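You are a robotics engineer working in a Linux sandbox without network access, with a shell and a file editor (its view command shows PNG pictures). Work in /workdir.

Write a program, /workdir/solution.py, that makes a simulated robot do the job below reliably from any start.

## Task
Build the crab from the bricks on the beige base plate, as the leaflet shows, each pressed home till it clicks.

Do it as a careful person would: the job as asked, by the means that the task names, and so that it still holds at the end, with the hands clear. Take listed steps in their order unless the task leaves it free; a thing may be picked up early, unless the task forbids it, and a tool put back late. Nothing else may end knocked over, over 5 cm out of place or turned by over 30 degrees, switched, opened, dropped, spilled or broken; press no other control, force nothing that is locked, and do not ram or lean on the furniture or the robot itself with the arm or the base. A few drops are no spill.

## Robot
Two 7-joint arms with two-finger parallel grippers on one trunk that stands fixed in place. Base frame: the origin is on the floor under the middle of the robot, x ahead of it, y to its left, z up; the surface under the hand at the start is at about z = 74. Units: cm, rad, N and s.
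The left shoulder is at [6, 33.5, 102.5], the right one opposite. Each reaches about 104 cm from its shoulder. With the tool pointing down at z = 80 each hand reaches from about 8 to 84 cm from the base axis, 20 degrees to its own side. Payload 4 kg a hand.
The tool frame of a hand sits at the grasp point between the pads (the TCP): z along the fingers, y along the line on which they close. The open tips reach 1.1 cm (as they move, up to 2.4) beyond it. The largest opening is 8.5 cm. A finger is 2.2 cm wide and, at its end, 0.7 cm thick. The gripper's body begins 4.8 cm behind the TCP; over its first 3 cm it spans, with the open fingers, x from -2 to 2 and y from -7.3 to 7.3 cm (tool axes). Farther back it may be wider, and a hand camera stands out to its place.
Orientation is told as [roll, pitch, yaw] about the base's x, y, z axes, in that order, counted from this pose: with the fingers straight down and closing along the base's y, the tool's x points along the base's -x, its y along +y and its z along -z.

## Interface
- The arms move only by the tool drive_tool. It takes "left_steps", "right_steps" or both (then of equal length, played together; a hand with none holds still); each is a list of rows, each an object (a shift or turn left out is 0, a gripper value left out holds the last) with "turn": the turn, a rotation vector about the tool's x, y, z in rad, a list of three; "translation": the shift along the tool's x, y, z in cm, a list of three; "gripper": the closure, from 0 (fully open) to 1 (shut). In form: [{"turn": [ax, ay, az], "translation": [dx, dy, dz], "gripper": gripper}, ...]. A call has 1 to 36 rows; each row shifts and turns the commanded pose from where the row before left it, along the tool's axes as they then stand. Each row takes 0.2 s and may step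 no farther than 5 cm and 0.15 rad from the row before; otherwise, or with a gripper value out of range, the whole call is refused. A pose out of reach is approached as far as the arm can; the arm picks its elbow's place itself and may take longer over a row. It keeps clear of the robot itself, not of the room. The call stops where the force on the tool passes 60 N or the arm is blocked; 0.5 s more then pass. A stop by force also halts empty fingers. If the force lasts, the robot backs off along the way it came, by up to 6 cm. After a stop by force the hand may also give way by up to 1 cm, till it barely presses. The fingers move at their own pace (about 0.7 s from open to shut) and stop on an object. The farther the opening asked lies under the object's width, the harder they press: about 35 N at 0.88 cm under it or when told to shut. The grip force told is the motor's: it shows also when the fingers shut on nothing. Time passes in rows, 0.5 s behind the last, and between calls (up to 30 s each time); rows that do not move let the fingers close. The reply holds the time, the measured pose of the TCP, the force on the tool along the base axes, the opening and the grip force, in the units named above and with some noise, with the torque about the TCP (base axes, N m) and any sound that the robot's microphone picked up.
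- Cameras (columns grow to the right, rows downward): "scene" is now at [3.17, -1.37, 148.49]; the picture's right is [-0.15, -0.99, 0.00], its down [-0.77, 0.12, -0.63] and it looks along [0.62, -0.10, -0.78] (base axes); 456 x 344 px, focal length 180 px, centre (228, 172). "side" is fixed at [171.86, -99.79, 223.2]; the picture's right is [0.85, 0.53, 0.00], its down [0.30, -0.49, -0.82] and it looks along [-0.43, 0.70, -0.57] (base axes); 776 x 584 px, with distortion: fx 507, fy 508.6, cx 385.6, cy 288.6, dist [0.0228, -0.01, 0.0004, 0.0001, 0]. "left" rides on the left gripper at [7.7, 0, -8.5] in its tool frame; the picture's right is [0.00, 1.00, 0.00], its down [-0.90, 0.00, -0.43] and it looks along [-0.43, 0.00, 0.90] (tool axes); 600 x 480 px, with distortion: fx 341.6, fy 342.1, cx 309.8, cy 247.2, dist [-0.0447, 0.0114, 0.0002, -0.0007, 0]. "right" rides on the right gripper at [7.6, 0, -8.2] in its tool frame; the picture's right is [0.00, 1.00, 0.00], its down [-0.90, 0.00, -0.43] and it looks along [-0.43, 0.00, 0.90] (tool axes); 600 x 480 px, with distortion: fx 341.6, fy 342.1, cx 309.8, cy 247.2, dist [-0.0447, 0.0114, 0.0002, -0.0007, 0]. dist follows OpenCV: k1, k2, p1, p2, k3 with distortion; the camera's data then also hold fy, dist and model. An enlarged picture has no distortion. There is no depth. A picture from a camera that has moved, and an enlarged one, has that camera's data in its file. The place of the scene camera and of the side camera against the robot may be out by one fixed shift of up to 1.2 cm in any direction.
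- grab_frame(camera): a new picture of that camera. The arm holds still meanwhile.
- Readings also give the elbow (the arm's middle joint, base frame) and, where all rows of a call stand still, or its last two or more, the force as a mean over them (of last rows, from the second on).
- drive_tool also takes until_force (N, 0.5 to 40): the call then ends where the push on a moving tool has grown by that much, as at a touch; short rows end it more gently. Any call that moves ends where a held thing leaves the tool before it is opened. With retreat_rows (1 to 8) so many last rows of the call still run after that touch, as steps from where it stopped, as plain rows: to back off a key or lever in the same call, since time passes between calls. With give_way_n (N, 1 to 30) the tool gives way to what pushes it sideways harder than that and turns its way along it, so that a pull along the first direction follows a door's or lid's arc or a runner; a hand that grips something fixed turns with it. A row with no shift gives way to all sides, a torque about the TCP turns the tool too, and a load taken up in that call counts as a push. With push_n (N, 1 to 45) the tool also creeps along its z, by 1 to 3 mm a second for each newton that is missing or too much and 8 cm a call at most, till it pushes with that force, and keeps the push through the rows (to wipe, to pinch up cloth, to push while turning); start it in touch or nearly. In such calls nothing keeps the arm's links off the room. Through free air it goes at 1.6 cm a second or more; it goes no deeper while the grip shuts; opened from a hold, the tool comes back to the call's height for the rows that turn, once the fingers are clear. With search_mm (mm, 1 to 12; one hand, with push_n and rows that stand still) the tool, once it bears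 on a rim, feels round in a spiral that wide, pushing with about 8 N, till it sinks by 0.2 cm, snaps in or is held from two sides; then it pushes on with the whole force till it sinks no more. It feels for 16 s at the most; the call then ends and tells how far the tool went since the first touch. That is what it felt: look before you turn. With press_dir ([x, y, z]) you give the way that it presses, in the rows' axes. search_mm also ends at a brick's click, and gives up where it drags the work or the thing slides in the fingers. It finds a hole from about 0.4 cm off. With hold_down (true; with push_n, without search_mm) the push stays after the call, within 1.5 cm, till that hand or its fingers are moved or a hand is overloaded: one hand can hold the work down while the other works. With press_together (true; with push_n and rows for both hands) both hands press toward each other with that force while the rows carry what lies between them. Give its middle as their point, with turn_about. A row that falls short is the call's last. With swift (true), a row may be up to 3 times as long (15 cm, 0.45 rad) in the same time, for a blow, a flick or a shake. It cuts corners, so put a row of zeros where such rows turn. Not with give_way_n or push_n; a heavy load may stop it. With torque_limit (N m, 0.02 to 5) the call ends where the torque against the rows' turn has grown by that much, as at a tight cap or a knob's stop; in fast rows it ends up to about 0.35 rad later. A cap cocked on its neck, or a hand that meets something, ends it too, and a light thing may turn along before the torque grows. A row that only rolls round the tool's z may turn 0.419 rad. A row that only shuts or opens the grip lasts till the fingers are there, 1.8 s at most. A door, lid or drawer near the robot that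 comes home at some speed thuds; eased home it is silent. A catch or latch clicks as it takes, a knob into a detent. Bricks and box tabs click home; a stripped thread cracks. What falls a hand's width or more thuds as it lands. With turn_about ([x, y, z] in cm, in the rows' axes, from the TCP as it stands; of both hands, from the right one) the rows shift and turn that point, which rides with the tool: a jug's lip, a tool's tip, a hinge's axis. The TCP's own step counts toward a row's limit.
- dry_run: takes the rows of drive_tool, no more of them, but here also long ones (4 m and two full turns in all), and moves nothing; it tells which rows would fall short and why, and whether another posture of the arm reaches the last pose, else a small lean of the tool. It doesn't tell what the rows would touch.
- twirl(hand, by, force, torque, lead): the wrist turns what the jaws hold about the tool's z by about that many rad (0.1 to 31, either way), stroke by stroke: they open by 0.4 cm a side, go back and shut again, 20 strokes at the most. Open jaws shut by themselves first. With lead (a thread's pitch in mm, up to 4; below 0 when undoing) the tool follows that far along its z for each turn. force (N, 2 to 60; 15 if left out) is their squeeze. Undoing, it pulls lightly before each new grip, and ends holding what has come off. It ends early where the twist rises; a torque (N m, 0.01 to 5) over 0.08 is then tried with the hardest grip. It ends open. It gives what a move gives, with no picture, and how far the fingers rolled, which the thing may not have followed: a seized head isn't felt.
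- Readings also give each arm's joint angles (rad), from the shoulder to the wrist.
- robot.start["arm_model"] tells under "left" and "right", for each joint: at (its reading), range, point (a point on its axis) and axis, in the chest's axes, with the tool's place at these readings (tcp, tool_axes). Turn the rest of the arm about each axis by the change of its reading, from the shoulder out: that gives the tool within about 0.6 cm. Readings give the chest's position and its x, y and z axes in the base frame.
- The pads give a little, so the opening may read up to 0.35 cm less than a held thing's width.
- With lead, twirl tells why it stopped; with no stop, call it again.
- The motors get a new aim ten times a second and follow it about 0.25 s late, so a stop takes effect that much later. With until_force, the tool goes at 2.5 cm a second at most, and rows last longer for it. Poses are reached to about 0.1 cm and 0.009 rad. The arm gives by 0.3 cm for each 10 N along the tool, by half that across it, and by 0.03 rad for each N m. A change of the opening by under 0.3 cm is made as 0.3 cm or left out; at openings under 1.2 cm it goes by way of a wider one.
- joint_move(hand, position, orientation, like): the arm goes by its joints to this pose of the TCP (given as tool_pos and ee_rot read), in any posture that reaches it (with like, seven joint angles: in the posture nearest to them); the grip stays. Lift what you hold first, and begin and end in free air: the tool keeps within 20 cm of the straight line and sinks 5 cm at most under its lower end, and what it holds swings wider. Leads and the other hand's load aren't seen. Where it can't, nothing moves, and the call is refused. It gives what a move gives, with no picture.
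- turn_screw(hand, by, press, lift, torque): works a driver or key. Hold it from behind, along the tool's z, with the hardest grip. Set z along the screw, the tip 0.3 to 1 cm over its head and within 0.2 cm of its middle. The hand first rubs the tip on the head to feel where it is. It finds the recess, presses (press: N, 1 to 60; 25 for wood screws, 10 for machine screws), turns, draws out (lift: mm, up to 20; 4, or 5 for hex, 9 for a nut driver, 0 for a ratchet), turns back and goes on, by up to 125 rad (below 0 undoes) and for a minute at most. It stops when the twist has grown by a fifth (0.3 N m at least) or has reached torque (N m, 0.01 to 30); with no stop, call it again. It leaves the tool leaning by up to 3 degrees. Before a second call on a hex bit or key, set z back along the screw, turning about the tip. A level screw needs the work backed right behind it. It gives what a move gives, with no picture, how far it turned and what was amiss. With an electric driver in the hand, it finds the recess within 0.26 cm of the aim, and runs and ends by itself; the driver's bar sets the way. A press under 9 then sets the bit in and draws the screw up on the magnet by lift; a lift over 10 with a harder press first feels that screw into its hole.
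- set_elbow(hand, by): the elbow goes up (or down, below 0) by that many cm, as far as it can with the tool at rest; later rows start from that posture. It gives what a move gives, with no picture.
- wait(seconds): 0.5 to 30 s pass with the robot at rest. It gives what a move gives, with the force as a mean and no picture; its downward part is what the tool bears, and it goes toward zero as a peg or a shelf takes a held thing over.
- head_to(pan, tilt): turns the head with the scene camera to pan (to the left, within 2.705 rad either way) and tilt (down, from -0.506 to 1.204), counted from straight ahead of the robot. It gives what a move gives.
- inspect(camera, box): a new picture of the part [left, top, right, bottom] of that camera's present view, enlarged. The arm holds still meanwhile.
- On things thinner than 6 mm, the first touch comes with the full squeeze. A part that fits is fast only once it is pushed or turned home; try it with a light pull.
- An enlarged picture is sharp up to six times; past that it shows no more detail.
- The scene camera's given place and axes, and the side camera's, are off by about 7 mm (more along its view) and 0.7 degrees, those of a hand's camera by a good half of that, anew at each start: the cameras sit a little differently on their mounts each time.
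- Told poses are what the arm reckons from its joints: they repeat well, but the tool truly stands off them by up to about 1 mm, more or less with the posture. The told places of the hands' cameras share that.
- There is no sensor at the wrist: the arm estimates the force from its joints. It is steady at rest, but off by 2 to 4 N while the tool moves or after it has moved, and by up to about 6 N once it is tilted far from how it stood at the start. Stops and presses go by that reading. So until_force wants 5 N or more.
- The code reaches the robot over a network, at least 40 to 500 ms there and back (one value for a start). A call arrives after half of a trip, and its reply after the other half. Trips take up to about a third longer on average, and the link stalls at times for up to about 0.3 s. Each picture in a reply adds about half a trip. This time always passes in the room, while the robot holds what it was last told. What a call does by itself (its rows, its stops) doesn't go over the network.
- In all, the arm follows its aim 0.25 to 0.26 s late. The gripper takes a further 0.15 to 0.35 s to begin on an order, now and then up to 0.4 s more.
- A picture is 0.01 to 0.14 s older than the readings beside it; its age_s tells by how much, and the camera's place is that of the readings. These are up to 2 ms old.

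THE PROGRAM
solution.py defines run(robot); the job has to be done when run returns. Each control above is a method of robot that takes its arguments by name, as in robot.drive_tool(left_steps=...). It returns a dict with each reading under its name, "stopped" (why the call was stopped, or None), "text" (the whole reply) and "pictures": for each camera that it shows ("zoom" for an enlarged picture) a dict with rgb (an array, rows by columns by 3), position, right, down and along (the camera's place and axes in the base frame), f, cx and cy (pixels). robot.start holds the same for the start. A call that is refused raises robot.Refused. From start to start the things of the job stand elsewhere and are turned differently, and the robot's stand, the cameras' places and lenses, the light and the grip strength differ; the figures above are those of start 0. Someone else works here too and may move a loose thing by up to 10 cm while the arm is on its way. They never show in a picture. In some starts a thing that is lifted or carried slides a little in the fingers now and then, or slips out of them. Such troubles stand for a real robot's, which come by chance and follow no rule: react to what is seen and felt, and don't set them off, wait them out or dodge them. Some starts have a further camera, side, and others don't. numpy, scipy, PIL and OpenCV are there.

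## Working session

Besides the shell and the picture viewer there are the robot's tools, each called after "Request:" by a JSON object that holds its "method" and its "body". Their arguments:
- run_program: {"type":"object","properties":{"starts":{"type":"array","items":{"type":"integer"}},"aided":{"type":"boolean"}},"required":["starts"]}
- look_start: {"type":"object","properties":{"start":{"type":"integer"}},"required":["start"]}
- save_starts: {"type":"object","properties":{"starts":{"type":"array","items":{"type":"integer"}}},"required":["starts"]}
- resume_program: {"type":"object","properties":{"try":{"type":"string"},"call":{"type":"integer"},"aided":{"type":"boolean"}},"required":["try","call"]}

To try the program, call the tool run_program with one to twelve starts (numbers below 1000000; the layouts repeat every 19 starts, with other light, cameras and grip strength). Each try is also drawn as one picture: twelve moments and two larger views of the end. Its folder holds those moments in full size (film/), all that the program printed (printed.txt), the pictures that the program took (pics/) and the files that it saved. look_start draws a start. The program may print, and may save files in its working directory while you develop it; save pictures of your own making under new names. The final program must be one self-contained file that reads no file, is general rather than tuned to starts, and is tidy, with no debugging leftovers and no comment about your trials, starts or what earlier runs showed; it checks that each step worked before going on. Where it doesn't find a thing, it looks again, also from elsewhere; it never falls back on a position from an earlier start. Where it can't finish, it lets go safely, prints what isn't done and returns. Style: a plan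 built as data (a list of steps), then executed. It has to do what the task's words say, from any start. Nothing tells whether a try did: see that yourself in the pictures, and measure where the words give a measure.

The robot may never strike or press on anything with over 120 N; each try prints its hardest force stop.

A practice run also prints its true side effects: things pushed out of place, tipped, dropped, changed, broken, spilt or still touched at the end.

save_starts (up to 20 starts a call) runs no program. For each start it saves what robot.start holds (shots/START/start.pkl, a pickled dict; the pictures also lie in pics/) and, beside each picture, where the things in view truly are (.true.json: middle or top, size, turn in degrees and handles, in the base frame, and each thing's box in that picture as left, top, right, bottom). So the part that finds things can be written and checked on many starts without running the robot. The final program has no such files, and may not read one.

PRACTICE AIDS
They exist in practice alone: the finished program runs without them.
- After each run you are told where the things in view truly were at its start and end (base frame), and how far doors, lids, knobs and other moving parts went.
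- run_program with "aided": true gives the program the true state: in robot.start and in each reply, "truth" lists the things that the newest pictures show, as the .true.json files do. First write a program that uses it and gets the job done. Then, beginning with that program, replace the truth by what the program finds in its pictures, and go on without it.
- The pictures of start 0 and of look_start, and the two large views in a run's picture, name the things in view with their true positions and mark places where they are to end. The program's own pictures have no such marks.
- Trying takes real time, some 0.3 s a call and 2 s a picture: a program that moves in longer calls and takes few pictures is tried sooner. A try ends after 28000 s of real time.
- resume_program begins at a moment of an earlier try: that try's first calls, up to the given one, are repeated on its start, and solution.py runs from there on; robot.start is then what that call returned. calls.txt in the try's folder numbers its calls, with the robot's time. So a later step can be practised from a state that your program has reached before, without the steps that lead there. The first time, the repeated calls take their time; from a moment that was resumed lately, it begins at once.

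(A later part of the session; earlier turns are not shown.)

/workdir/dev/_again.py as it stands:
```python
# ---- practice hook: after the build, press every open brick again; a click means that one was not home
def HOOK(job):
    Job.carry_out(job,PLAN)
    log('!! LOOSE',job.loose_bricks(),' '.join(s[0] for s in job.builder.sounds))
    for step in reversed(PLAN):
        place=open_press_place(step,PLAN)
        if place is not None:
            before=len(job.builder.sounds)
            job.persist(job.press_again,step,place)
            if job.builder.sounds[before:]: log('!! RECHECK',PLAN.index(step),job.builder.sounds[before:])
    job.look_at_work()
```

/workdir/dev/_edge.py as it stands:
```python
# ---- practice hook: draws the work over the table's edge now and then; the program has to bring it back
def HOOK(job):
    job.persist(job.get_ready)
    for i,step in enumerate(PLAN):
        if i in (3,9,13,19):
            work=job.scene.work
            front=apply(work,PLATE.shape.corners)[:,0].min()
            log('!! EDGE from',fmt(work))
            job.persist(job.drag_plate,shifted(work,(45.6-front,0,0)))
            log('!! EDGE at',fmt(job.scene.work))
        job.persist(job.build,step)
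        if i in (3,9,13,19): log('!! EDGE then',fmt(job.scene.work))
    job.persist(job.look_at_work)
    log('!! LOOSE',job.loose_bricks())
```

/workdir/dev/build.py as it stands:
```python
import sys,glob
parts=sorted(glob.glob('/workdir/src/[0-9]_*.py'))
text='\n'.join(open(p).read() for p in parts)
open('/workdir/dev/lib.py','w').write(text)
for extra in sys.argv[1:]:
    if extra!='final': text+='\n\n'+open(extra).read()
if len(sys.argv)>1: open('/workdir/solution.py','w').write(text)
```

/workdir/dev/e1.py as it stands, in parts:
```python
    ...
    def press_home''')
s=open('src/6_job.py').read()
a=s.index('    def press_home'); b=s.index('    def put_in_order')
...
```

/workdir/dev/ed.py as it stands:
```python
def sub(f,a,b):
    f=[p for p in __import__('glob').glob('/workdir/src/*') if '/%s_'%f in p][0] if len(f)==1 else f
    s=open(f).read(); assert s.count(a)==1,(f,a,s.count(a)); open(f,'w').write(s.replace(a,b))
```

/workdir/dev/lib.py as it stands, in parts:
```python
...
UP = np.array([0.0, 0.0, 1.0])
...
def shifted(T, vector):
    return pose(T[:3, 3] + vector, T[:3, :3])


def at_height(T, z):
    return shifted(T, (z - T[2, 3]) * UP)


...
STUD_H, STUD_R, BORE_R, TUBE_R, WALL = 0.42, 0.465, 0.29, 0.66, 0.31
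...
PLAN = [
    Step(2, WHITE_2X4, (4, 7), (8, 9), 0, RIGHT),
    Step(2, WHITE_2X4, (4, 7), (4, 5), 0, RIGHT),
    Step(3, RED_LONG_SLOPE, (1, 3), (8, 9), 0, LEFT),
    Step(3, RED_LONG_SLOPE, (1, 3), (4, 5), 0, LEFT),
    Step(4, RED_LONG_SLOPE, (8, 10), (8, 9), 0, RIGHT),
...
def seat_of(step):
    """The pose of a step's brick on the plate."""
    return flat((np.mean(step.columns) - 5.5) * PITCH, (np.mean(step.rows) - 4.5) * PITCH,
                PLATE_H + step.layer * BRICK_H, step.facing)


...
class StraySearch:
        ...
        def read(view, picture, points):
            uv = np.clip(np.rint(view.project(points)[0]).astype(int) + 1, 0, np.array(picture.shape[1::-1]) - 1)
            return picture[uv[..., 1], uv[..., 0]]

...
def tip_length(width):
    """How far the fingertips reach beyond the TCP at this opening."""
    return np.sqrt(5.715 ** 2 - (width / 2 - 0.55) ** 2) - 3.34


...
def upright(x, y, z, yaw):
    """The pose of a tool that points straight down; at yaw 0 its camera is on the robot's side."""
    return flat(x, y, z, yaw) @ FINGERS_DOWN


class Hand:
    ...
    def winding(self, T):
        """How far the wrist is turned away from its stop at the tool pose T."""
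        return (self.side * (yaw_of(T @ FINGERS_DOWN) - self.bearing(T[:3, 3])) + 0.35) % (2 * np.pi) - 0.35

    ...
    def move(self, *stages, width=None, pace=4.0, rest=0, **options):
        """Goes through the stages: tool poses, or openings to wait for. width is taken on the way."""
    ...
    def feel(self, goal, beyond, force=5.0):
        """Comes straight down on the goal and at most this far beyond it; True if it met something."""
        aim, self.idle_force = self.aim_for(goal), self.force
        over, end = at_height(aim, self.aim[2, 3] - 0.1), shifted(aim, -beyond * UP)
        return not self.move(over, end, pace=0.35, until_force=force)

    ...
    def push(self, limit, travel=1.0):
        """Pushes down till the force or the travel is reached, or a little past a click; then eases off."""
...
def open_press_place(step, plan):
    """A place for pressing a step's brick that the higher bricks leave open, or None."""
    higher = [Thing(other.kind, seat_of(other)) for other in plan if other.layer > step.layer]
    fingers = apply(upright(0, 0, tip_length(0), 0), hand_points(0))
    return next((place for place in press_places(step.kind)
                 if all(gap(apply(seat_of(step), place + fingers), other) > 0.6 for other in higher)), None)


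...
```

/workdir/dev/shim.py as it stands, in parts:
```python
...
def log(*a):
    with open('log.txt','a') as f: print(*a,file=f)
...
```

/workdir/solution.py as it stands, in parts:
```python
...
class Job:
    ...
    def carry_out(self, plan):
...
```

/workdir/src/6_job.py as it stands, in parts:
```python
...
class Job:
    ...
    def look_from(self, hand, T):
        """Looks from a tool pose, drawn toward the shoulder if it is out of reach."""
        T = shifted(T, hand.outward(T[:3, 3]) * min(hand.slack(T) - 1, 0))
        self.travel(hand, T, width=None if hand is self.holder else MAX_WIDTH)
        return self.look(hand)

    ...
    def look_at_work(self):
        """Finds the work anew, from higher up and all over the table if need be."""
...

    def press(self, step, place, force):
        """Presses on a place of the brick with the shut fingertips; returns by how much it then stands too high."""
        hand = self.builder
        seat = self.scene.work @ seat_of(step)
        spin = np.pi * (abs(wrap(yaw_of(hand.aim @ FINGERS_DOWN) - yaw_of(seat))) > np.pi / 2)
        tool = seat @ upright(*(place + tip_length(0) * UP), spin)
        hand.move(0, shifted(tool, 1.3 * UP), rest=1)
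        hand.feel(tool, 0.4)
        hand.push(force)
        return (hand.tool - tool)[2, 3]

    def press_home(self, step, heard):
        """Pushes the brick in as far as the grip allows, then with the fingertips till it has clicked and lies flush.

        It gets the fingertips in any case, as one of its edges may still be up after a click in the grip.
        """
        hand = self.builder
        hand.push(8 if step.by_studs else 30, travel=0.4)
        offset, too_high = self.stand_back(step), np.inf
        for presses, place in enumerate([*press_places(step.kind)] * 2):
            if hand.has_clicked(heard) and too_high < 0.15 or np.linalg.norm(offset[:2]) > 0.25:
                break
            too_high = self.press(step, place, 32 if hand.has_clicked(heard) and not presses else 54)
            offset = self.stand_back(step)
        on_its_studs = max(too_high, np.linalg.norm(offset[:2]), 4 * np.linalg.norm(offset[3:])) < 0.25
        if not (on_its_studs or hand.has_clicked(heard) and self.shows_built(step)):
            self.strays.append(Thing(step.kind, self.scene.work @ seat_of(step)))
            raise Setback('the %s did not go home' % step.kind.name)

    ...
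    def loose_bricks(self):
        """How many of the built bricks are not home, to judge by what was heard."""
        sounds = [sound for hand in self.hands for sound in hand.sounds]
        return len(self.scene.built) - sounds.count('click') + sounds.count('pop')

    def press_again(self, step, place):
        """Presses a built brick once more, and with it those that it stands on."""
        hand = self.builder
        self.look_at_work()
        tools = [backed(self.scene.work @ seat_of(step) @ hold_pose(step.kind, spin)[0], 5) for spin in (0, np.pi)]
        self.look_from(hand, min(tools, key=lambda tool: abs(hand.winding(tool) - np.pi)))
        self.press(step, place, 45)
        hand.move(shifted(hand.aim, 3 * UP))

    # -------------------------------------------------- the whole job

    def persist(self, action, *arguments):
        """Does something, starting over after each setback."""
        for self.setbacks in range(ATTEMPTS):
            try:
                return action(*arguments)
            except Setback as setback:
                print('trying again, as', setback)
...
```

```bash
cd /workdir && cat > dev/e3.py <<'E'
import sys; sys.path.insert(0,'dev')
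from ed import sub
s=open('src/6_job.py').read()
a=s.index('    def press(self'); b=s.index('    def press_home')
s=s[:a]+'''    def pressing_poses(self, step, place):
        """The two tool poses at which the shut fingertips rest on a place of the step's seated brick."""
        return [self.scene.work @ seat_of(step) @ upright(*(place + tip_length(0) * UP), spin) for spin in (0, np.pi)]

    def press(self, step, place, force):
        """Presses on a place of the brick with the shut fingertips; returns by how much it then stands too high."""
        hand = self.builder
        tool = max(self.pressing_poses(step, place), key=lambda tool: tool[:3, 0] @ hand.aim[:3, 0])
        hand.move(0, shifted(tool, 1.3 * UP), rest=1)
        hand.feel(tool, 0.4)
        if (hand.tool - tool)[2, 3] < 2 * STUD_H:
            hand.push(force)
        return (hand.tool - tool)[2, 3]

'''+s[b:]
a=s.index('    def press_again'); b=s.index('    # -------------------------------------------------- the whole job')
s=s[:a]+'''    def press_again(self, step, place):
        """Presses a built brick once more, and with it those that it stands on."""
        hand, height = self.builder, self.builder.table + 13
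        self.look_at_work()
        tool = min(self.pressing_poses(step, place), key=lambda tool: abs(hand.winding(tool) - np.pi))
        self.look_from(hand, at_height(tool, height))
        self.press(step, place, 45)
        hand.move(at_height(hand.aim, height))

'''+s[b:]
open('src/6_job.py','w').write(s)
E
python dev/e3.py; cat dev/resume.sh; cat > dev/_again2.py <<'E'
def HOOK(job):
    for step in PLAN[len(job.scene.built):]: job.persist(job.build,step)
    log('!! LOOSE',job.loose_bricks(),' '.join(s[0] for s in job.builder.sounds))
    for step in reversed(PLAN):
        place=open_press_place(step,PLAN)
        if place is not None:
            before=len(job.builder.sounds)
            job.persist(job.press_again,step,place)
            if job.builder.sounds[before:]: log('!! RECHECK',PLAN.index(step),job.builder.sounds[before:])
    job.look_at_work()
E
ls runs/042_start306 | grep state | sort -t_ -k2 -n | tail -2; dev/S 722 752 runs/042_start125 | cut -c1-140
```

```text
#!/bin/bash
# usage: resume.sh runs/012_start6 CALL [extra.py]
cd /workdir
python - "$@" <<'P'
import sys,base64
open('/workdir/dev/_resume.py','w').write('RESUME=%r\nN0=%s\n'%(base64.b64encode(open('%s/state_%s.pkl'%(sys.argv[1],sys.argv[2]),'rb').read()),sys.argv[2]))
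P
python dev/build.py dev/shim.py dev/_resume.py ${@:3}
state_671.pkl
state_708.pkl
.722 1416 r 11 [59.24 5.11 86.29] [-.011 .005 -3.138] F [.8 1.6 .2] w 3.84 .0
 saw #723 2 of 1 plate (60.50 -10.08 73.98 y-109.7 t.1)
.724 1418 r 4 [59.16 5.08 79.61] [-.011 .005 -3.14] F [-.7 .2 .2] w 2.83 .1
.725 1420 r 6 [59.34 4.99 77.02] [.003 .0 3.134] F [.4 .9 -.6] w 2.83 .0
.726 1422 r 1 [59.34 5.01 77.07] [.003 .002 3.134] F [.4 .9 -.2] w 1.57 20.8
> lower_to_seat step12[19] #726 1504s
.727 1424 r 9 [58.83 -12.03 87.02] [-.005 .005 2.805] F [.7 .8 -.1] w 1.57 21.0
 fit black round (58.79 -12.01 84.00 y-19.4 t.5) d [-.014 -.024 .014 0. .001 0. ] o.68 e7
 fit black round (58.84 -12.03 84.10 y-19.4 t1.1) d [.036 -.043 .115 .006 .017 0. ] o.68 e10
 fit black round (59.04 -11.98 84.09 y-19.5 t4.6) d [.194 -.126 .103 -.026 -.075 -.001] o.56 e3
 fit black round (58.85 -12.04 84.13 y-19.4 t1.2) d [.093 .079 .142 .007 .018 0. ] o.69 e11
 fit beige base plate (60.50 -10.05 74.03 y-109.7 t.1) d [.002 .032 .05 .002 -.001 -0. ] o.71 e1251
 fit beige base plate (60.50 -10.05 74.03 y-109.7 t.1) d [0. 0. -0. 0. -0. -0.] o.71 e1245
.729 1427 r 6 [58.91 -11.94 84.51] [-.007 .004 2.796] F [1.7 .8 .7] w 1.57 21.4
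> touch_down step12[19] #729 1509s
 fit black round (58.87 -11.94 81.50 y-19.9 t.5) d [-.009 .005 .006 -0. -0. -0. ] o.78 e15
 fit black round (58.91 -11.95 81.54 y-19.9 t1.1) d [.031 -.009 .047 -.006 -.016 -0. ] o.80 e16
 fit beige base plate (60.50 -10.06 74.02 y-109.7 t.1) d [-.002 -.016 -.009 -0. 0. 0. ] o.73 e1107
.731 1430 r 5 [58.96 -12.08 83.59] [-.005 .004 2.796] F [.3 .9 -.9] w 1.57 20.7 touch heard: click
< touch_down (58.94 -12.04 83.47 y-19.7 t.2)
> find_studs step12[19] (58.94 -12.04 83.47 y-19.7 t.2) #731 1513s
.732 1435 r 24 [58.8 -11.9 83.47] [.0 -.003 2.8] F [.8 2.2 2.9] w 1.57 20.7 heard: pop click
 fit black round (58.71 -11.91 80.43 y-19.8 t.4) d [-.004 .005 .005 -0. -0. -0. ] o.72 e12
 fit black round (58.81 -11.95 80.59 y-19.8 t1.8) d [.094 -.03 .161 .008 .023 0. ] o.77 e13
 fit beige base plate (60.29 -9.93 74.01 y-110.1 t.1) d [-.205 .135 -.005 0. -0. -.008] o.71 e985
< find_studs True
.734 1437 r 4 [58.8 -11.93 83.47] [.0 -.002 2.8] F [.5 2.7 12.1] w 1.57 20.8
.735 1439 r 4 [58.78 -11.95 83.3] [-.005 -.005 2.8] F [3.7 1.8 18.5] w 1.57 21.0
.736 1440 r 4 [58.78 -11.94 83.18] [.0 -.004 2.8] F [3.1 3.0 26.8] w 1.57 20.5
.737 1442 r 3 [58.77 -11.94 83.17] [.0 -.002 2.8] F [3.3 2.3 30.9] w 1.57 20.8
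.738 1443 r 2 [58.74 -11.96 83.19] [-.004 -.005 2.799] F [1.5 .3 2.2] w 1.57 21.2
> stand_back step12[19] #738 1537s
.739 1445 r 3 [58.79 -11.95 85.7] [-.003 -.007 2.8] F [.2 2.5 -.7] w 2.49 .2
.740 1446 r 4 [58.77 -11.92 88.23] [-.003 -.007 2.8] F [.8 1.9 -.4] w 6.08 .1
 fit beige base plate (60.25 -9.93 74.02 y-110.1 t.1) d [-.043 -.005 .041 .001 -.001 0. ] o.72 e1376
 fit beige base plate (60.25 -9.93 74.02 y-110.1 t.1) d [0. 0. 0. 0. 0. -0.] o.72 e1378
 fit black round (58.68 -11.92 80.45 y-20.1 t.2) d [.014 .001 .034 -0. .004 0. ] o.85 e51
< stand_back [.013 .006 .034 -.002 .004 -0. ]
> press step12[19] [0. 0. 2.34] 32 #741 1544s
.742 1449 r 3 [58.63 -11.9 86.55] [-.003 .001 2.791] F [.9 .7 .1] w .0 12.3
.743 1452 r 6 [58.72 -11.95 85.05] [-.003 .001 2.791] F [1.4 .7 1.8] w .0 11.6 touch
.744 1453 r 4 [58.69 -11.97 85.04] [-.005 -.002 2.791] F [1.9 1.5 10.9] w .0 10.7
.745 1454 r 4 [58.69 -11.96 85.02] [-.002 .002 2.791] F [.8 .8 26.0] w .0 11.1
.746 1456 r 4 [58.67 -11.96 85.01] [-.005 .005 2.791] F [2.1 1.1 25.8] w .0 10.7
.747 1458 r 4 [58.67 -11.97 85.01] [-.007 .005 2.791] F [3.9 1.2 31.2] w .0 11.1
.748 1459 r 2 [58.68 -11.97 85.05] [-.004 -.005 2.791] F [1.1 .5 3.1] w .0 11.0
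< press -.05
> stand_back step12[19] #748 1562s
.749 1460 r 2 [58.7 -11.95 87.44] [-.002 -.003 2.791] F [-.3 1.6 .3] w .0 12.5
.750 1461 r 4 [58.73 -11.91 89.98] [-.006 -.001 2.791] F [1.6 2.2 -.8] w 6.05 .0
 fit beige base plate (60.22 -9.92 74.00 y-110.1 t.1) d [-.028 .009 .029 .002 -.001 -0. ] o.70 e1381
 fit beige base plate (60.22 -9.92 74.00 y-110.1 t.1) d [-0. 0. 0. 0. 0. 0.] o.70 e1380
 fit black round (58.65 -11.90 80.42 y-20.1 t.2) d [.018 .006 .02 .002 .001 0. ] o.80 e50
< stand_back [.014 .012 .02 .001 .002 0. ]
> look_at_work #751 1566s
.752 1464 r 2 [57.29 -8.92 87.92] [.003 -.005 2.815] F [-.3 2.3 -.1] w 8.51 .1
```

```bash
cd /workdir && python dev/build.py dev/shim.py dev/_again.py; python -c "import ast;ast.parse(open('solution.py').read())"; awk 'length>120' src/*
```

```text
(no output)
```

Request:
{"method": "run_program", "body": {"starts": [127,128,129,130,131,132], "aided": true}}

```text
start 127: the program ran to its end; ended at 1833 s after 924 calls; force stops 0; side effects: none; picture: runs/043_start127/film.png
truly, at the start (base frame, cm): beige base plate middle [68.7, -10.2, 74.5], turned -101.0 degrees; white two-by-four brick middle [71.1, 26.0, 75.2], turned 65.0 degrees; white two-by-four brick middle [71.7, 11.1, 75.2], turned -91.0 degrees; red two-by-three sloped brick middle [53.5, -43.0, 75.2], turned -77.0 degrees; red two-by-three sloped brick middle [78.2, 13.9, 75.2], turned -82.0 degrees; red two-by-three sloped brick middle [66.6, -30.1, 75.2], turned 79.0 degrees; red two-by-three sloped brick middle [64.5, -39.9, 75.2], turned -100.0 degrees; orange two-by-four brick middle [78.1, 6.1, 75.2], turned -104.0 degrees; orange two-by-four brick middle [54.0, 6.2, 75.2], turned 111.0 degrees; orange two-by-two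 sloped brick middle [60.7, -27.9, 75.2], turned 76.0 degrees; orange two-by-two sloped brick middle [61.2, 6.8, 75.2], turned -96.0 degrees; red two-by-six brick middle [72.2, -31.4, 75.2], turned -94.0 degrees; red two-by-six brick middle [54.7, -20.9, 75.2], turned -99.0 degrees; red two-by-six brick middle [66.3, 15.9, 75.2], turned -86.0 degrees; red two-by-four brick middle [86.4, 23.5, 75.2], turned 94.0 degrees; red two-by-four sloped brick middle [63.5, 25.7, 75.2], turned 3.0 degrees
truly, at the end (base frame, cm): beige base plate middle [62.6, -11.7, 74.5], turned -105.0 degrees; white two-by-four brick middle [68.8, -13.4, 75.8], turned 75.0 degrees; white two-by-four brick middle [62.6, -11.7, 75.8], turned -105.0 degrees; red two-by-three sloped brick middle [67.3, -18.8, 75.8], turned -105.0 degrees; red two-by-three sloped brick middle [61.1, -17.1, 75.8], turned -105.0 degrees; red two-by-three sloped brick middle [70.2, -8.0, 75.8], turned 75.0 degrees; red two-by-three sloped brick middle [64.0, -6.3, 75.8], turned 75.0 degrees; orange two-by-four brick middle [56.7, -15.1, 75.8], turned -15.0 degrees; orange two-by-four brick middle [59.2, -5.8, 75.8], turned 165.0 degrees; orange two-by-two sloped brick middle [55.2, -14.7, 77.7], turned 165.0 degrees; orange two-by-two sloped brick middle [57.6, -5.4, 77.7], turned 165.0 degrees; red two-by-six brick middle [65.7, -12.6, 77.7], turned -15.0 degrees; red two-by-six brick middle [66.5, -9.5, 77.7], turned -15.0 degrees; red two-by-six brick middle [64.9, -15.6, 77.7], turned -15.0 degrees; red two-by-four brick middle [67.2, -13.0, 79.6], turned 165.0 degrees; red two-by-four sloped brick middle [66.4, -16.1, 79.7], turned -105.0 degrees
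trying again, as the red 2x6 brick slipped out of the fingers

start 128: the program ran to its end; ended at 1800 s after 929 calls; force stops 0; side effects: none; picture: runs/043_start128/film.png
truly, at the start (base frame, cm): beige base plate middle [70.7, -11.9, 74.5], turned -101.0 degrees; white two-by-four brick middle [71.2, 25.6, 75.2], turned 101.0 degrees; white two-by-four brick middle [71.5, 9.2, 75.2], turned -115.0 degrees; red two-by-three sloped brick middle [54.0, -41.1, 75.2], turned -71.0 degrees; red two-by-three sloped brick middle [80.0, 19.2, 75.2], turned -106.0 degrees; red two-by-three sloped brick middle [83.5, -27.7, 75.2], turned 106.0 degrees; red two-by-three sloped brick middle [61.5, -43.6, 75.2], turned -100.0 degrees; orange two-by-four brick middle [79.7, 7.2, 75.2], turned -77.0 degrees; orange two-by-four brick middle [59.2, 6.4, 75.2], turned 95.0 degrees; orange two-by-two sloped brick middle [59.0, -26.7, 75.2], turned 117.0 degrees; orange two-by-two sloped brick middle [74.2, 17.6, 75.2], turned -94.0 degrees; red two-by-six brick middle [71.0, -31.4, 75.2], turned -81.0 degrees; red two-by-six brick middle [64.5, -34.4, 75.2], turned -93.0 degrees; red two-by-six brick middle [65.0, 10.8, 75.2], turned -96.0 degrees; red two-by-four brick middle [88.8, 17.9, 75.2], turned 93.0 degrees; red two-by-four sloped brick middle [62.5, 25.5, 75.2], turned -8.0 degrees
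truly, at the end (base frame, cm): beige base plate middle [63.1, -11.8, 74.5], turned -103.0 degrees; white two-by-four brick middle [63.1, -11.8, 75.8], turned -103.0 degrees; white two-by-four brick middle [69.3, -13.3, 75.8], turned 77.0 degrees; red two-by-three sloped brick middle [70.6, -7.8, 75.8], turned 77.0 degrees; red two-by-three sloped brick middle [68.1, -18.7, 75.8], turned -103.0 degrees; red two-by-three sloped brick middle [61.8, -17.3, 75.8], turned -103.0 degrees; red two-by-three sloped brick middle [64.4, -6.4, 75.8], turned 77.0 degrees; orange two-by-four brick middle [57.3, -15.4, 75.8], turned -13.0 degrees; orange two-by-four brick middle [59.5, -6.1, 75.8], turned 167.0 degrees; orange two-by-two sloped brick middle [58.0, -5.7, 77.7], turned 167.0 degrees; orange two-by-two sloped brick middle [55.8, -15.0, 77.7], turned 167.0 degrees; red two-by-six brick middle [66.2, -12.5, 77.7], turned -13.0 degrees; red two-by-six brick middle [66.9, -9.4, 77.7], turned -13.0 degrees; red two-by-six brick middle [65.5, -15.7, 77.7], turned 167.0 degrees; red two-by-four brick middle [67.8, -12.9, 79.7], turned -13.0 degrees; red two-by-four sloped brick middle [67.1, -16.0, 79.7], turned -103.0 degrees
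trying again, as the orange 2x4 brick slipped out of the fingers

start 129: the program ran to its end; ended at 1577 s after 910 calls; force stops 0; side effects: none; picture: runs/043_start129/film.png
truly, at the start (base frame, cm): beige base plate middle [73.8, -10.3, 74.5], turned -106.0 degrees; white two-by-four brick middle [72.6, 28.7, 75.2], turned 95.0 degrees; white two-by-four brick middle [72.6, 11.3, 75.2], turned -90.0 degrees; red two-by-three sloped brick middle [59.2, -42.9, 75.2], turned -88.0 degrees; red two-by-three sloped brick middle [78.9, 16.7, 75.2], turned -118.0 degrees; red two-by-three sloped brick middle [78.4, -34.9, 75.2], turned 105.0 degrees; red two-by-three sloped brick middle [75.5, -48.6, 75.2], turned -85.0 degrees; orange two-by-four brick middle [86.6, 9.5, 75.2], turned -80.0 degrees; orange two-by-four brick middle [56.4, 7.2, 75.2], turned 81.0 degrees; orange two-by-two sloped brick middle [52.8, -26.0, 75.2], turned 116.0 degrees; orange two-by-two sloped brick middle [71.8, 19.4, 75.2], turned -87.0 degrees; red two-by-six brick middle [71.1, -30.4, 75.2], turned -99.0 degrees; red two-by-six brick middle [65.0, -33.3, 75.2], turned -90.0 degrees; red two-by-six brick middle [66.5, 15.4, 75.2], turned -90.0 degrees; red two-by-four brick middle [87.6, 24.3, 75.2], turned 121.0 degrees; red two-by-four sloped brick middle [63.5, 27.6, 75.2], turned -21.0 degrees
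truly, at the end (base frame, cm): beige base plate middle [61.2, -11.4, 74.5], turned -101.0 degrees; white two-by-four brick middle [67.5, -12.6, 75.8], turned 79.0 degrees; white two-by-four brick middle [61.2, -11.4, 75.8], turned -101.0 degrees; red two-by-three sloped brick middle [60.2, -16.9, 75.8], turned -101.0 degrees; red two-by-three sloped brick middle [66.5, -18.1, 75.8], turned -101.0 degrees; red two-by-three sloped brick middle [62.3, -5.9, 75.8], turned 79.0 degrees; red two-by-three sloped brick middle [68.5, -7.1, 75.8], turned 79.0 degrees; orange two-by-four brick middle [55.6, -15.2, 75.8], turned -11.0 degrees; orange two-by-four brick middle [57.4, -5.8, 75.8], turned -11.0 degrees; orange two-by-two sloped brick middle [55.8, -5.5, 77.7], turned 169.0 degrees; orange two-by-two sloped brick middle [54.1, -14.9, 77.7], turned 169.0 degrees; red two-by-six brick middle [64.4, -12.0, 77.7], turned -11.0 degrees; red two-by-six brick middle [65.0, -8.8, 77.7], turned -11.0 degrees; red two-by-six brick middle [63.8, -15.1, 77.7], turned -11.0 degrees; red two-by-four brick middle [65.9, -12.3, 79.6], turned 169.0 degrees; red two-by-four sloped brick middle [65.3, -15.4, 79.7], turned -101.0 degrees

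start 130: the program ran to its end; ended at 1724 s after 906 calls; force stops 0; side effects: none; picture: runs/043_start130/film.png
truly, at the start (base frame, cm): beige base plate middle [70.8, -9.9, 74.5], turned -67.0 degrees; white two-by-four brick middle [71.6, 28.7, 75.2], turned 87.0 degrees; white two-by-four brick middle [71.1, 10.0, 75.2], turned -98.0 degrees; red two-by-three sloped brick middle [53.6, -44.5, 75.2], turned -67.0 degrees; red two-by-three sloped brick middle [78.5, 19.8, 75.2], turned -61.0 degrees; red two-by-three sloped brick middle [78.1, -33.2, 75.2], turned 122.0 degrees; red two-by-three sloped brick middle [61.2, -45.8, 75.2], turned -65.0 degrees; orange two-by-four brick middle [77.3, 9.2, 75.2], turned -69.0 degrees; orange two-by-four brick middle [54.1, 0.0, 75.2], turned 99.0 degrees; orange two-by-two sloped brick middle [58.9, -31.6, 75.2], turned 105.0 degrees; orange two-by-two sloped brick middle [71.0, 18.6, 75.2], turned -80.0 degrees; red two-by-six brick middle [72.3, -33.9, 75.2], turned -89.0 degrees; red two-by-six brick middle [64.4, -29.4, 75.2], turned -92.0 degrees; red two-by-six brick middle [65.4, 16.4, 75.2], turned -86.0 degrees; red two-by-four brick middle [87.5, 24.7, 75.2], turned 122.0 degrees; red two-by-four sloped brick middle [65.5, 26.4, 75.2], turned 5.0 degrees
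truly, at the end (base frame, cm): beige base plate middle [61.1, -11.6, 74.5], turned -65.0 degrees; white two-by-four brick middle [66.9, -8.9, 75.8], turned -65.0 degrees; white two-by-four brick middle [61.1, -11.6, 75.8], turned -65.0 degrees; red two-by-three sloped brick middle [64.5, -3.8, 75.8], turned 115.0 degrees; red two-by-three sloped brick middle [63.4, -16.7, 75.8], turned -65.0 degrees; red two-by-three sloped brick middle [69.2, -14.0, 75.8], turned -65.0 degrees; red two-by-three sloped brick middle [58.7, -6.5, 75.8], turned 115.0 degrees; orange two-by-four brick middle [58.7, -18.0, 75.8], turned -155.0 degrees; orange two-by-four brick middle [54.7, -9.3, 75.8], turned 25.0 degrees; orange two-by-two sloped brick middle [57.3, -18.7, 77.7], turned -155.0 degrees; orange two-by-two sloped brick middle [53.2, -10.0, 77.7], turned -155.0 degrees; red two-by-six brick middle [62.6, -7.3, 77.7], turned 25.0 degrees; red two-by-six brick middle [64.0, -10.2, 77.7], turned -155.0 degrees; red two-by-six brick middle [65.3, -13.1, 77.7], turned -155.0 degrees; red two-by-four brick middle [65.4, -9.6, 79.6], turned 25.0 degrees; red two-by-four sloped brick middle [66.8, -12.5, 79.7], turned -65.0 degrees

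start 131: the program ran to its end; ended at 1606 s after 880 calls; force stops 0; side effects: none; picture: runs/043_start131/film.png
truly, at the start (base frame, cm): beige base plate middle [67.7, -14.6, 74.5], turned -84.0 degrees; white two-by-four brick middle [71.4, 27.5, 75.2], turned 91.0 degrees; white two-by-four brick middle [69.4, 2.1, 75.2], turned -80.0 degrees; red two-by-three sloped brick middle [55.5, -47.0, 75.2], turned -118.0 degrees; red two-by-three sloped brick middle [80.0, 18.1, 75.2], turned -78.0 degrees; red two-by-three sloped brick middle [78.0, -34.1, 75.2], turned 109.0 degrees; red two-by-three sloped brick middle [63.1, -48.1, 75.2], turned -78.0 degrees; orange two-by-four brick middle [77.2, 1.2, 75.2], turned -64.0 degrees; orange two-by-four brick middle [56.0, 0.6, 75.2], turned 88.0 degrees; orange two-by-two sloped brick middle [55.1, -29.6, 75.2], turned 88.0 degrees; orange two-by-two sloped brick middle [78.6, 9.2, 75.2], turned -74.0 degrees; red two-by-six brick middle [71.3, -31.6, 75.2], turned -88.0 degrees; red two-by-six brick middle [64.6, -33.2, 75.2], turned -88.0 degrees; red two-by-six brick middle [65.6, 16.0, 75.2], turned -101.0 degrees; red two-by-four brick middle [82.4, 28.3, 75.2], turned 124.0 degrees; red two-by-four sloped brick middle [63.3, 28.8, 75.2], turned -1.0 degrees
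truly, at the end (base frame, cm): beige base plate middle [63.5, -13.1, 74.5], turned -81.0 degrees; white two-by-four brick middle [69.8, -12.1, 75.8], turned 99.0 degrees; white two-by-four brick middle [63.5, -13.1, 75.8], turned -81.0 degrees; red two-by-three sloped brick middle [68.9, -6.6, 75.8], turned 99.0 degrees; red two-by-three sloped brick middle [64.3, -18.7, 75.8], turned -81.0 degrees; red two-by-three sloped brick middle [70.7, -17.7, 75.8], turned -81.0 degrees; red two-by-three sloped brick middle [62.6, -7.6, 75.8], turned 99.0 degrees; orange two-by-four brick middle [59.5, -18.6, 75.8], turned 9.0 degrees; orange two-by-four brick middle [58.0, -9.2, 75.8], turned 9.0 degrees; orange two-by-two sloped brick middle [56.4, -9.4, 77.7], turned -171.0 degrees; orange two-by-two sloped brick middle [57.9, -18.9, 77.7], turned -171.0 degrees; red two-by-six brick middle [66.1, -9.5, 77.7], turned 9.0 degrees; red two-by-six brick middle [66.6, -12.6, 77.7], turned 9.0 degrees; red two-by-six brick middle [67.1, -15.8, 77.7], turned 9.0 degrees; red two-by-four brick middle [68.2, -12.4, 79.6], turned -171.0 degrees; red two-by-four sloped brick middle [68.7, -15.5, 79.7], turned -81.0 degrees

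start 132: the program ran to its end; ended at 1819 s after 938 calls; force stops 0; side effects: none; picture: runs/043_start132/film.png
truly, at the start (base frame, cm): beige base plate middle [69.5, -14.0, 74.5], turned -125.0 degrees; white two-by-four brick middle [84.3, 19.2, 75.2], turned 79.0 degrees; white two-by-four brick middle [71.2, 11.3, 75.2], turned -61.0 degrees; red two-by-three sloped brick middle [67.7, -50.6, 75.2], turned -68.0 degrees; red two-by-three sloped brick middle [78.1, 20.1, 75.2], turned -114.0 degrees; red two-by-three sloped brick middle [80.9, -33.5, 75.2], turned 91.0 degrees; red two-by-three sloped brick middle [60.6, -44.9, 75.2], turned -88.0 degrees; orange two-by-four brick middle [79.4, 8.8, 75.2], turned -87.0 degrees; orange two-by-four brick middle [60.2, 10.6, 75.2], turned 78.0 degrees; orange two-by-two sloped brick middle [54.8, -30.2, 75.2], turned 97.0 degrees; orange two-by-two sloped brick middle [70.3, 18.7, 75.2], turned -83.0 degrees; red two-by-six brick middle [71.7, -33.2, 75.2], turned -88.0 degrees; red two-by-six brick middle [64.6, -34.0, 75.2], turned -101.0 degrees; red two-by-six brick middle [52.1, 12.7, 75.2], turned -93.0 degrees; red two-by-four brick middle [78.6, 28.8, 75.2], turned 96.0 degrees; red two-by-four sloped brick middle [71.7, 28.6, 75.2], turned 9.0 degrees
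truly, at the end (base frame, cm): beige base plate middle [62.9, -12.3, 74.5], turned -127.0 degrees; white two-by-four brick middle [62.9, -12.3, 75.8], turned 53.0 degrees; white two-by-four brick middle [68.0, -16.1, 75.8], turned -127.0 degrees; red two-by-three sloped brick middle [66.3, -7.8, 75.8], turned 53.0 degrees; red two-by-three sloped brick middle [59.6, -16.7, 75.8], turned -127.0 degrees; red two-by-three sloped brick middle [64.7, -20.6, 75.8], turned -127.0 degrees; red two-by-three sloped brick middle [71.4, -11.6, 75.8], turned 53.0 degrees; orange two-by-four brick middle [56.2, -13.2, 75.8], turned -37.0 degrees; orange two-by-four brick middle [62.0, -5.6, 75.8], turned 143.0 degrees; orange two-by-two sloped brick middle [60.7, -4.6, 77.7], turned 143.0 degrees; orange two-by-two sloped brick middle [54.9, -12.3, 77.7], turned 143.0 degrees; red two-by-six brick middle [67.4, -11.6, 77.7], turned -37.0 degrees; red two-by-six brick middle [65.5, -14.2, 77.7], turned -37.0 degrees; red two-by-six brick middle [63.6, -16.8, 77.7], turned -37.0 degrees; red two-by-four brick middle [66.8, -15.2, 79.7], turned 143.0 degrees; red two-by-four sloped brick middle [64.8, -17.7, 79.7], turned -127.0 degrees
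trying again, as the fingers missed the red 2x3 sloped brick
trying again, as the red 2x3 sloped brick is not where it was seen
```

```bash
cd /workdir; dev/R runs/043_* | cut -c1-260; grep -h "^< press " runs/04[23]_*/log.txt | awk '{print $3}' | sort -n | awk '{a[NR]=$1} END{print NR, a[1], a[int(NR*.1)], a[int(NR*.5)], a[int(NR*.9)], a[int(NR*.97)], a[NR]}'; python dev/t_press.py 042 043 | cut -c1-400
```

```text
runs/043_start127 t 1833 grip 34.1 Fmax 48 ['end #924 2455s real, cpu 251']
  clicks 11111111111111111111 presses 111111111111111111123 rings 11111111211111111111
   11 left#432; #433 the red 2x6 slipped out of the fingers
   19 #772 LOOSE 0 c c c c c c c c c c c c c c c c c c c c
runs/043_start128 t 1800 grip 28.7 Fmax 48 ['end #929 2515s real, cpu 245']
  clicks 11111111111111111111 presses 111111111111111111123 rings 11121111221111111111
   6 left#275; #276 the orange 2x4 slipped out of the fingers
   19 #778 LOOSE 0 c c c c c c c c c c c c c c c c c c c c
runs/043_start129 t 1576 grip 21.8 Fmax 48 ['end #910 2068s real, cpu 217']
  clicks 11111111111111111111 presses 111111111111111111123 rings 11111111111111111111
   19 #759 LOOSE 0 c c c c c c c c c c c c c c c c c c c c
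runs/043_start130 t 1724 grip 29.0 Fmax 47 ['end #906 2267s real, cpu 234']
  clicks 11111111111111111111 presses 111111111111111111123 rings 11111111111111111111
   19 #756 LOOSE 0 c c c c c c c c c c c c c c c c c c c c
runs/043_start131 t 1606 grip 45.0 Fmax 46 ['end #880 2200s real, cpu 216']
  clicks 11111111111111111111 presses 111111111111111111123 rings 11111111111111111111
   19 #729 LOOSE 0 c c c c c c c c c c c c c c c c c c c c
runs/043_start132 t 1819 grip 41.6 Fmax 46 ['end #938 2417s real, cpu 241']
  clicks 11111111111111111111 presses 111111111111111111123 rings 11111112111111111112
   4 #206 the fingers missed the red 2x3 sloped; #209 the red 2x3 sloped is not where it was seen
   19 #788 LOOSE 0 c c c c c c c c c c c c c c c c c c c c
372 -0.12 -0.06 -0.01 0.05 0.09 4.18
step 2 24 xy max 0.03 z [-0.02 -0.01  0.    0.03  0.05] tilt [0.003 0.005 0.005]
step 3 24 xy max 0.07 z [-0.05 -0.03  0.03  0.07  0.1 ] tilt [0.013 0.021 0.027]
step 4 24 xy max 0.04 z [-0.01  0.02  0.05  0.08  0.1 ] tilt [0.009 0.012 0.014]
step 5 24 xy max 0.05 z [-0.05 -0.04 -0.01  0.03  0.06] tilt [0.005 0.009 0.009]
step 6 24 xy max 0.05 z [-0.03 -0.02  0.02  0.05  0.08] tilt [0.016 0.019 0.022]
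step 7 12 xy max 0.08 z [-0.08 -0.07 -0.04 -0.02  0.07] tilt [0.005 0.008 0.019]
step 8 24 xy max 0.08 z [-0.13 -0.1  -0.09 -0.08 -0.06] tilt [0.013 0.014 0.017]
step 9 12 xy max 0.05 z [-0.08 -0.03 -0.02 -0.01  0.  ] tilt [0.004 0.006 0.01 ]
step 10 24 xy max 0.06 z [-0.1  -0.09 -0.07 -0.01  0.01] tilt [0.006 0.014 0.019]
step 11 24 xy max 0.08 z [-0.04 -0.    0.03  0.12  0.18] tilt [0.004 0.007 0.015]
step 12 24 xy max 0.11 z [-0.26 -0.15  0.01  0.06  0.07] tilt [0.008 0.013 0.017]
step 2 24 presses; slid: []
step 3 48 presses; slid: []
step 4 48 presses; slid: []
step 5 24 presses; slid: []
step 6 48 presses; slid: []
step 7 12 presses; slid: []
step 8 24 presses; slid: []
step 9 24 presses; slid: []
step 10 48 presses; slid: []
step 11 24 presses; slid: []
step 12 48 presses; slid: []
```

```bash
cd /workdir && rm -rf dev/src_043 && cp -r src dev/src_043 && cat >> dev/_edge.py <<'E'
    Job.carry_out.__call__
    for step in reversed(PLAN):
        place=open_press_place(step,PLAN)
        if job.loose_bricks()>0 and place is not None: job.persist(job.press_again,step,place)
    log('!! LOOSE',job.loose_bricks())
E
sed -i '/Job.carry_out.__call__/d' dev/_edge.py; python dev/build.py dev/shim.py dev/_edge.py; python -c "import ast;ast.parse(open('solution.py').read())"; df -h /workdir | tail -1
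```

```text
/dev/vda        252G  3.2G   79G   4% /
```

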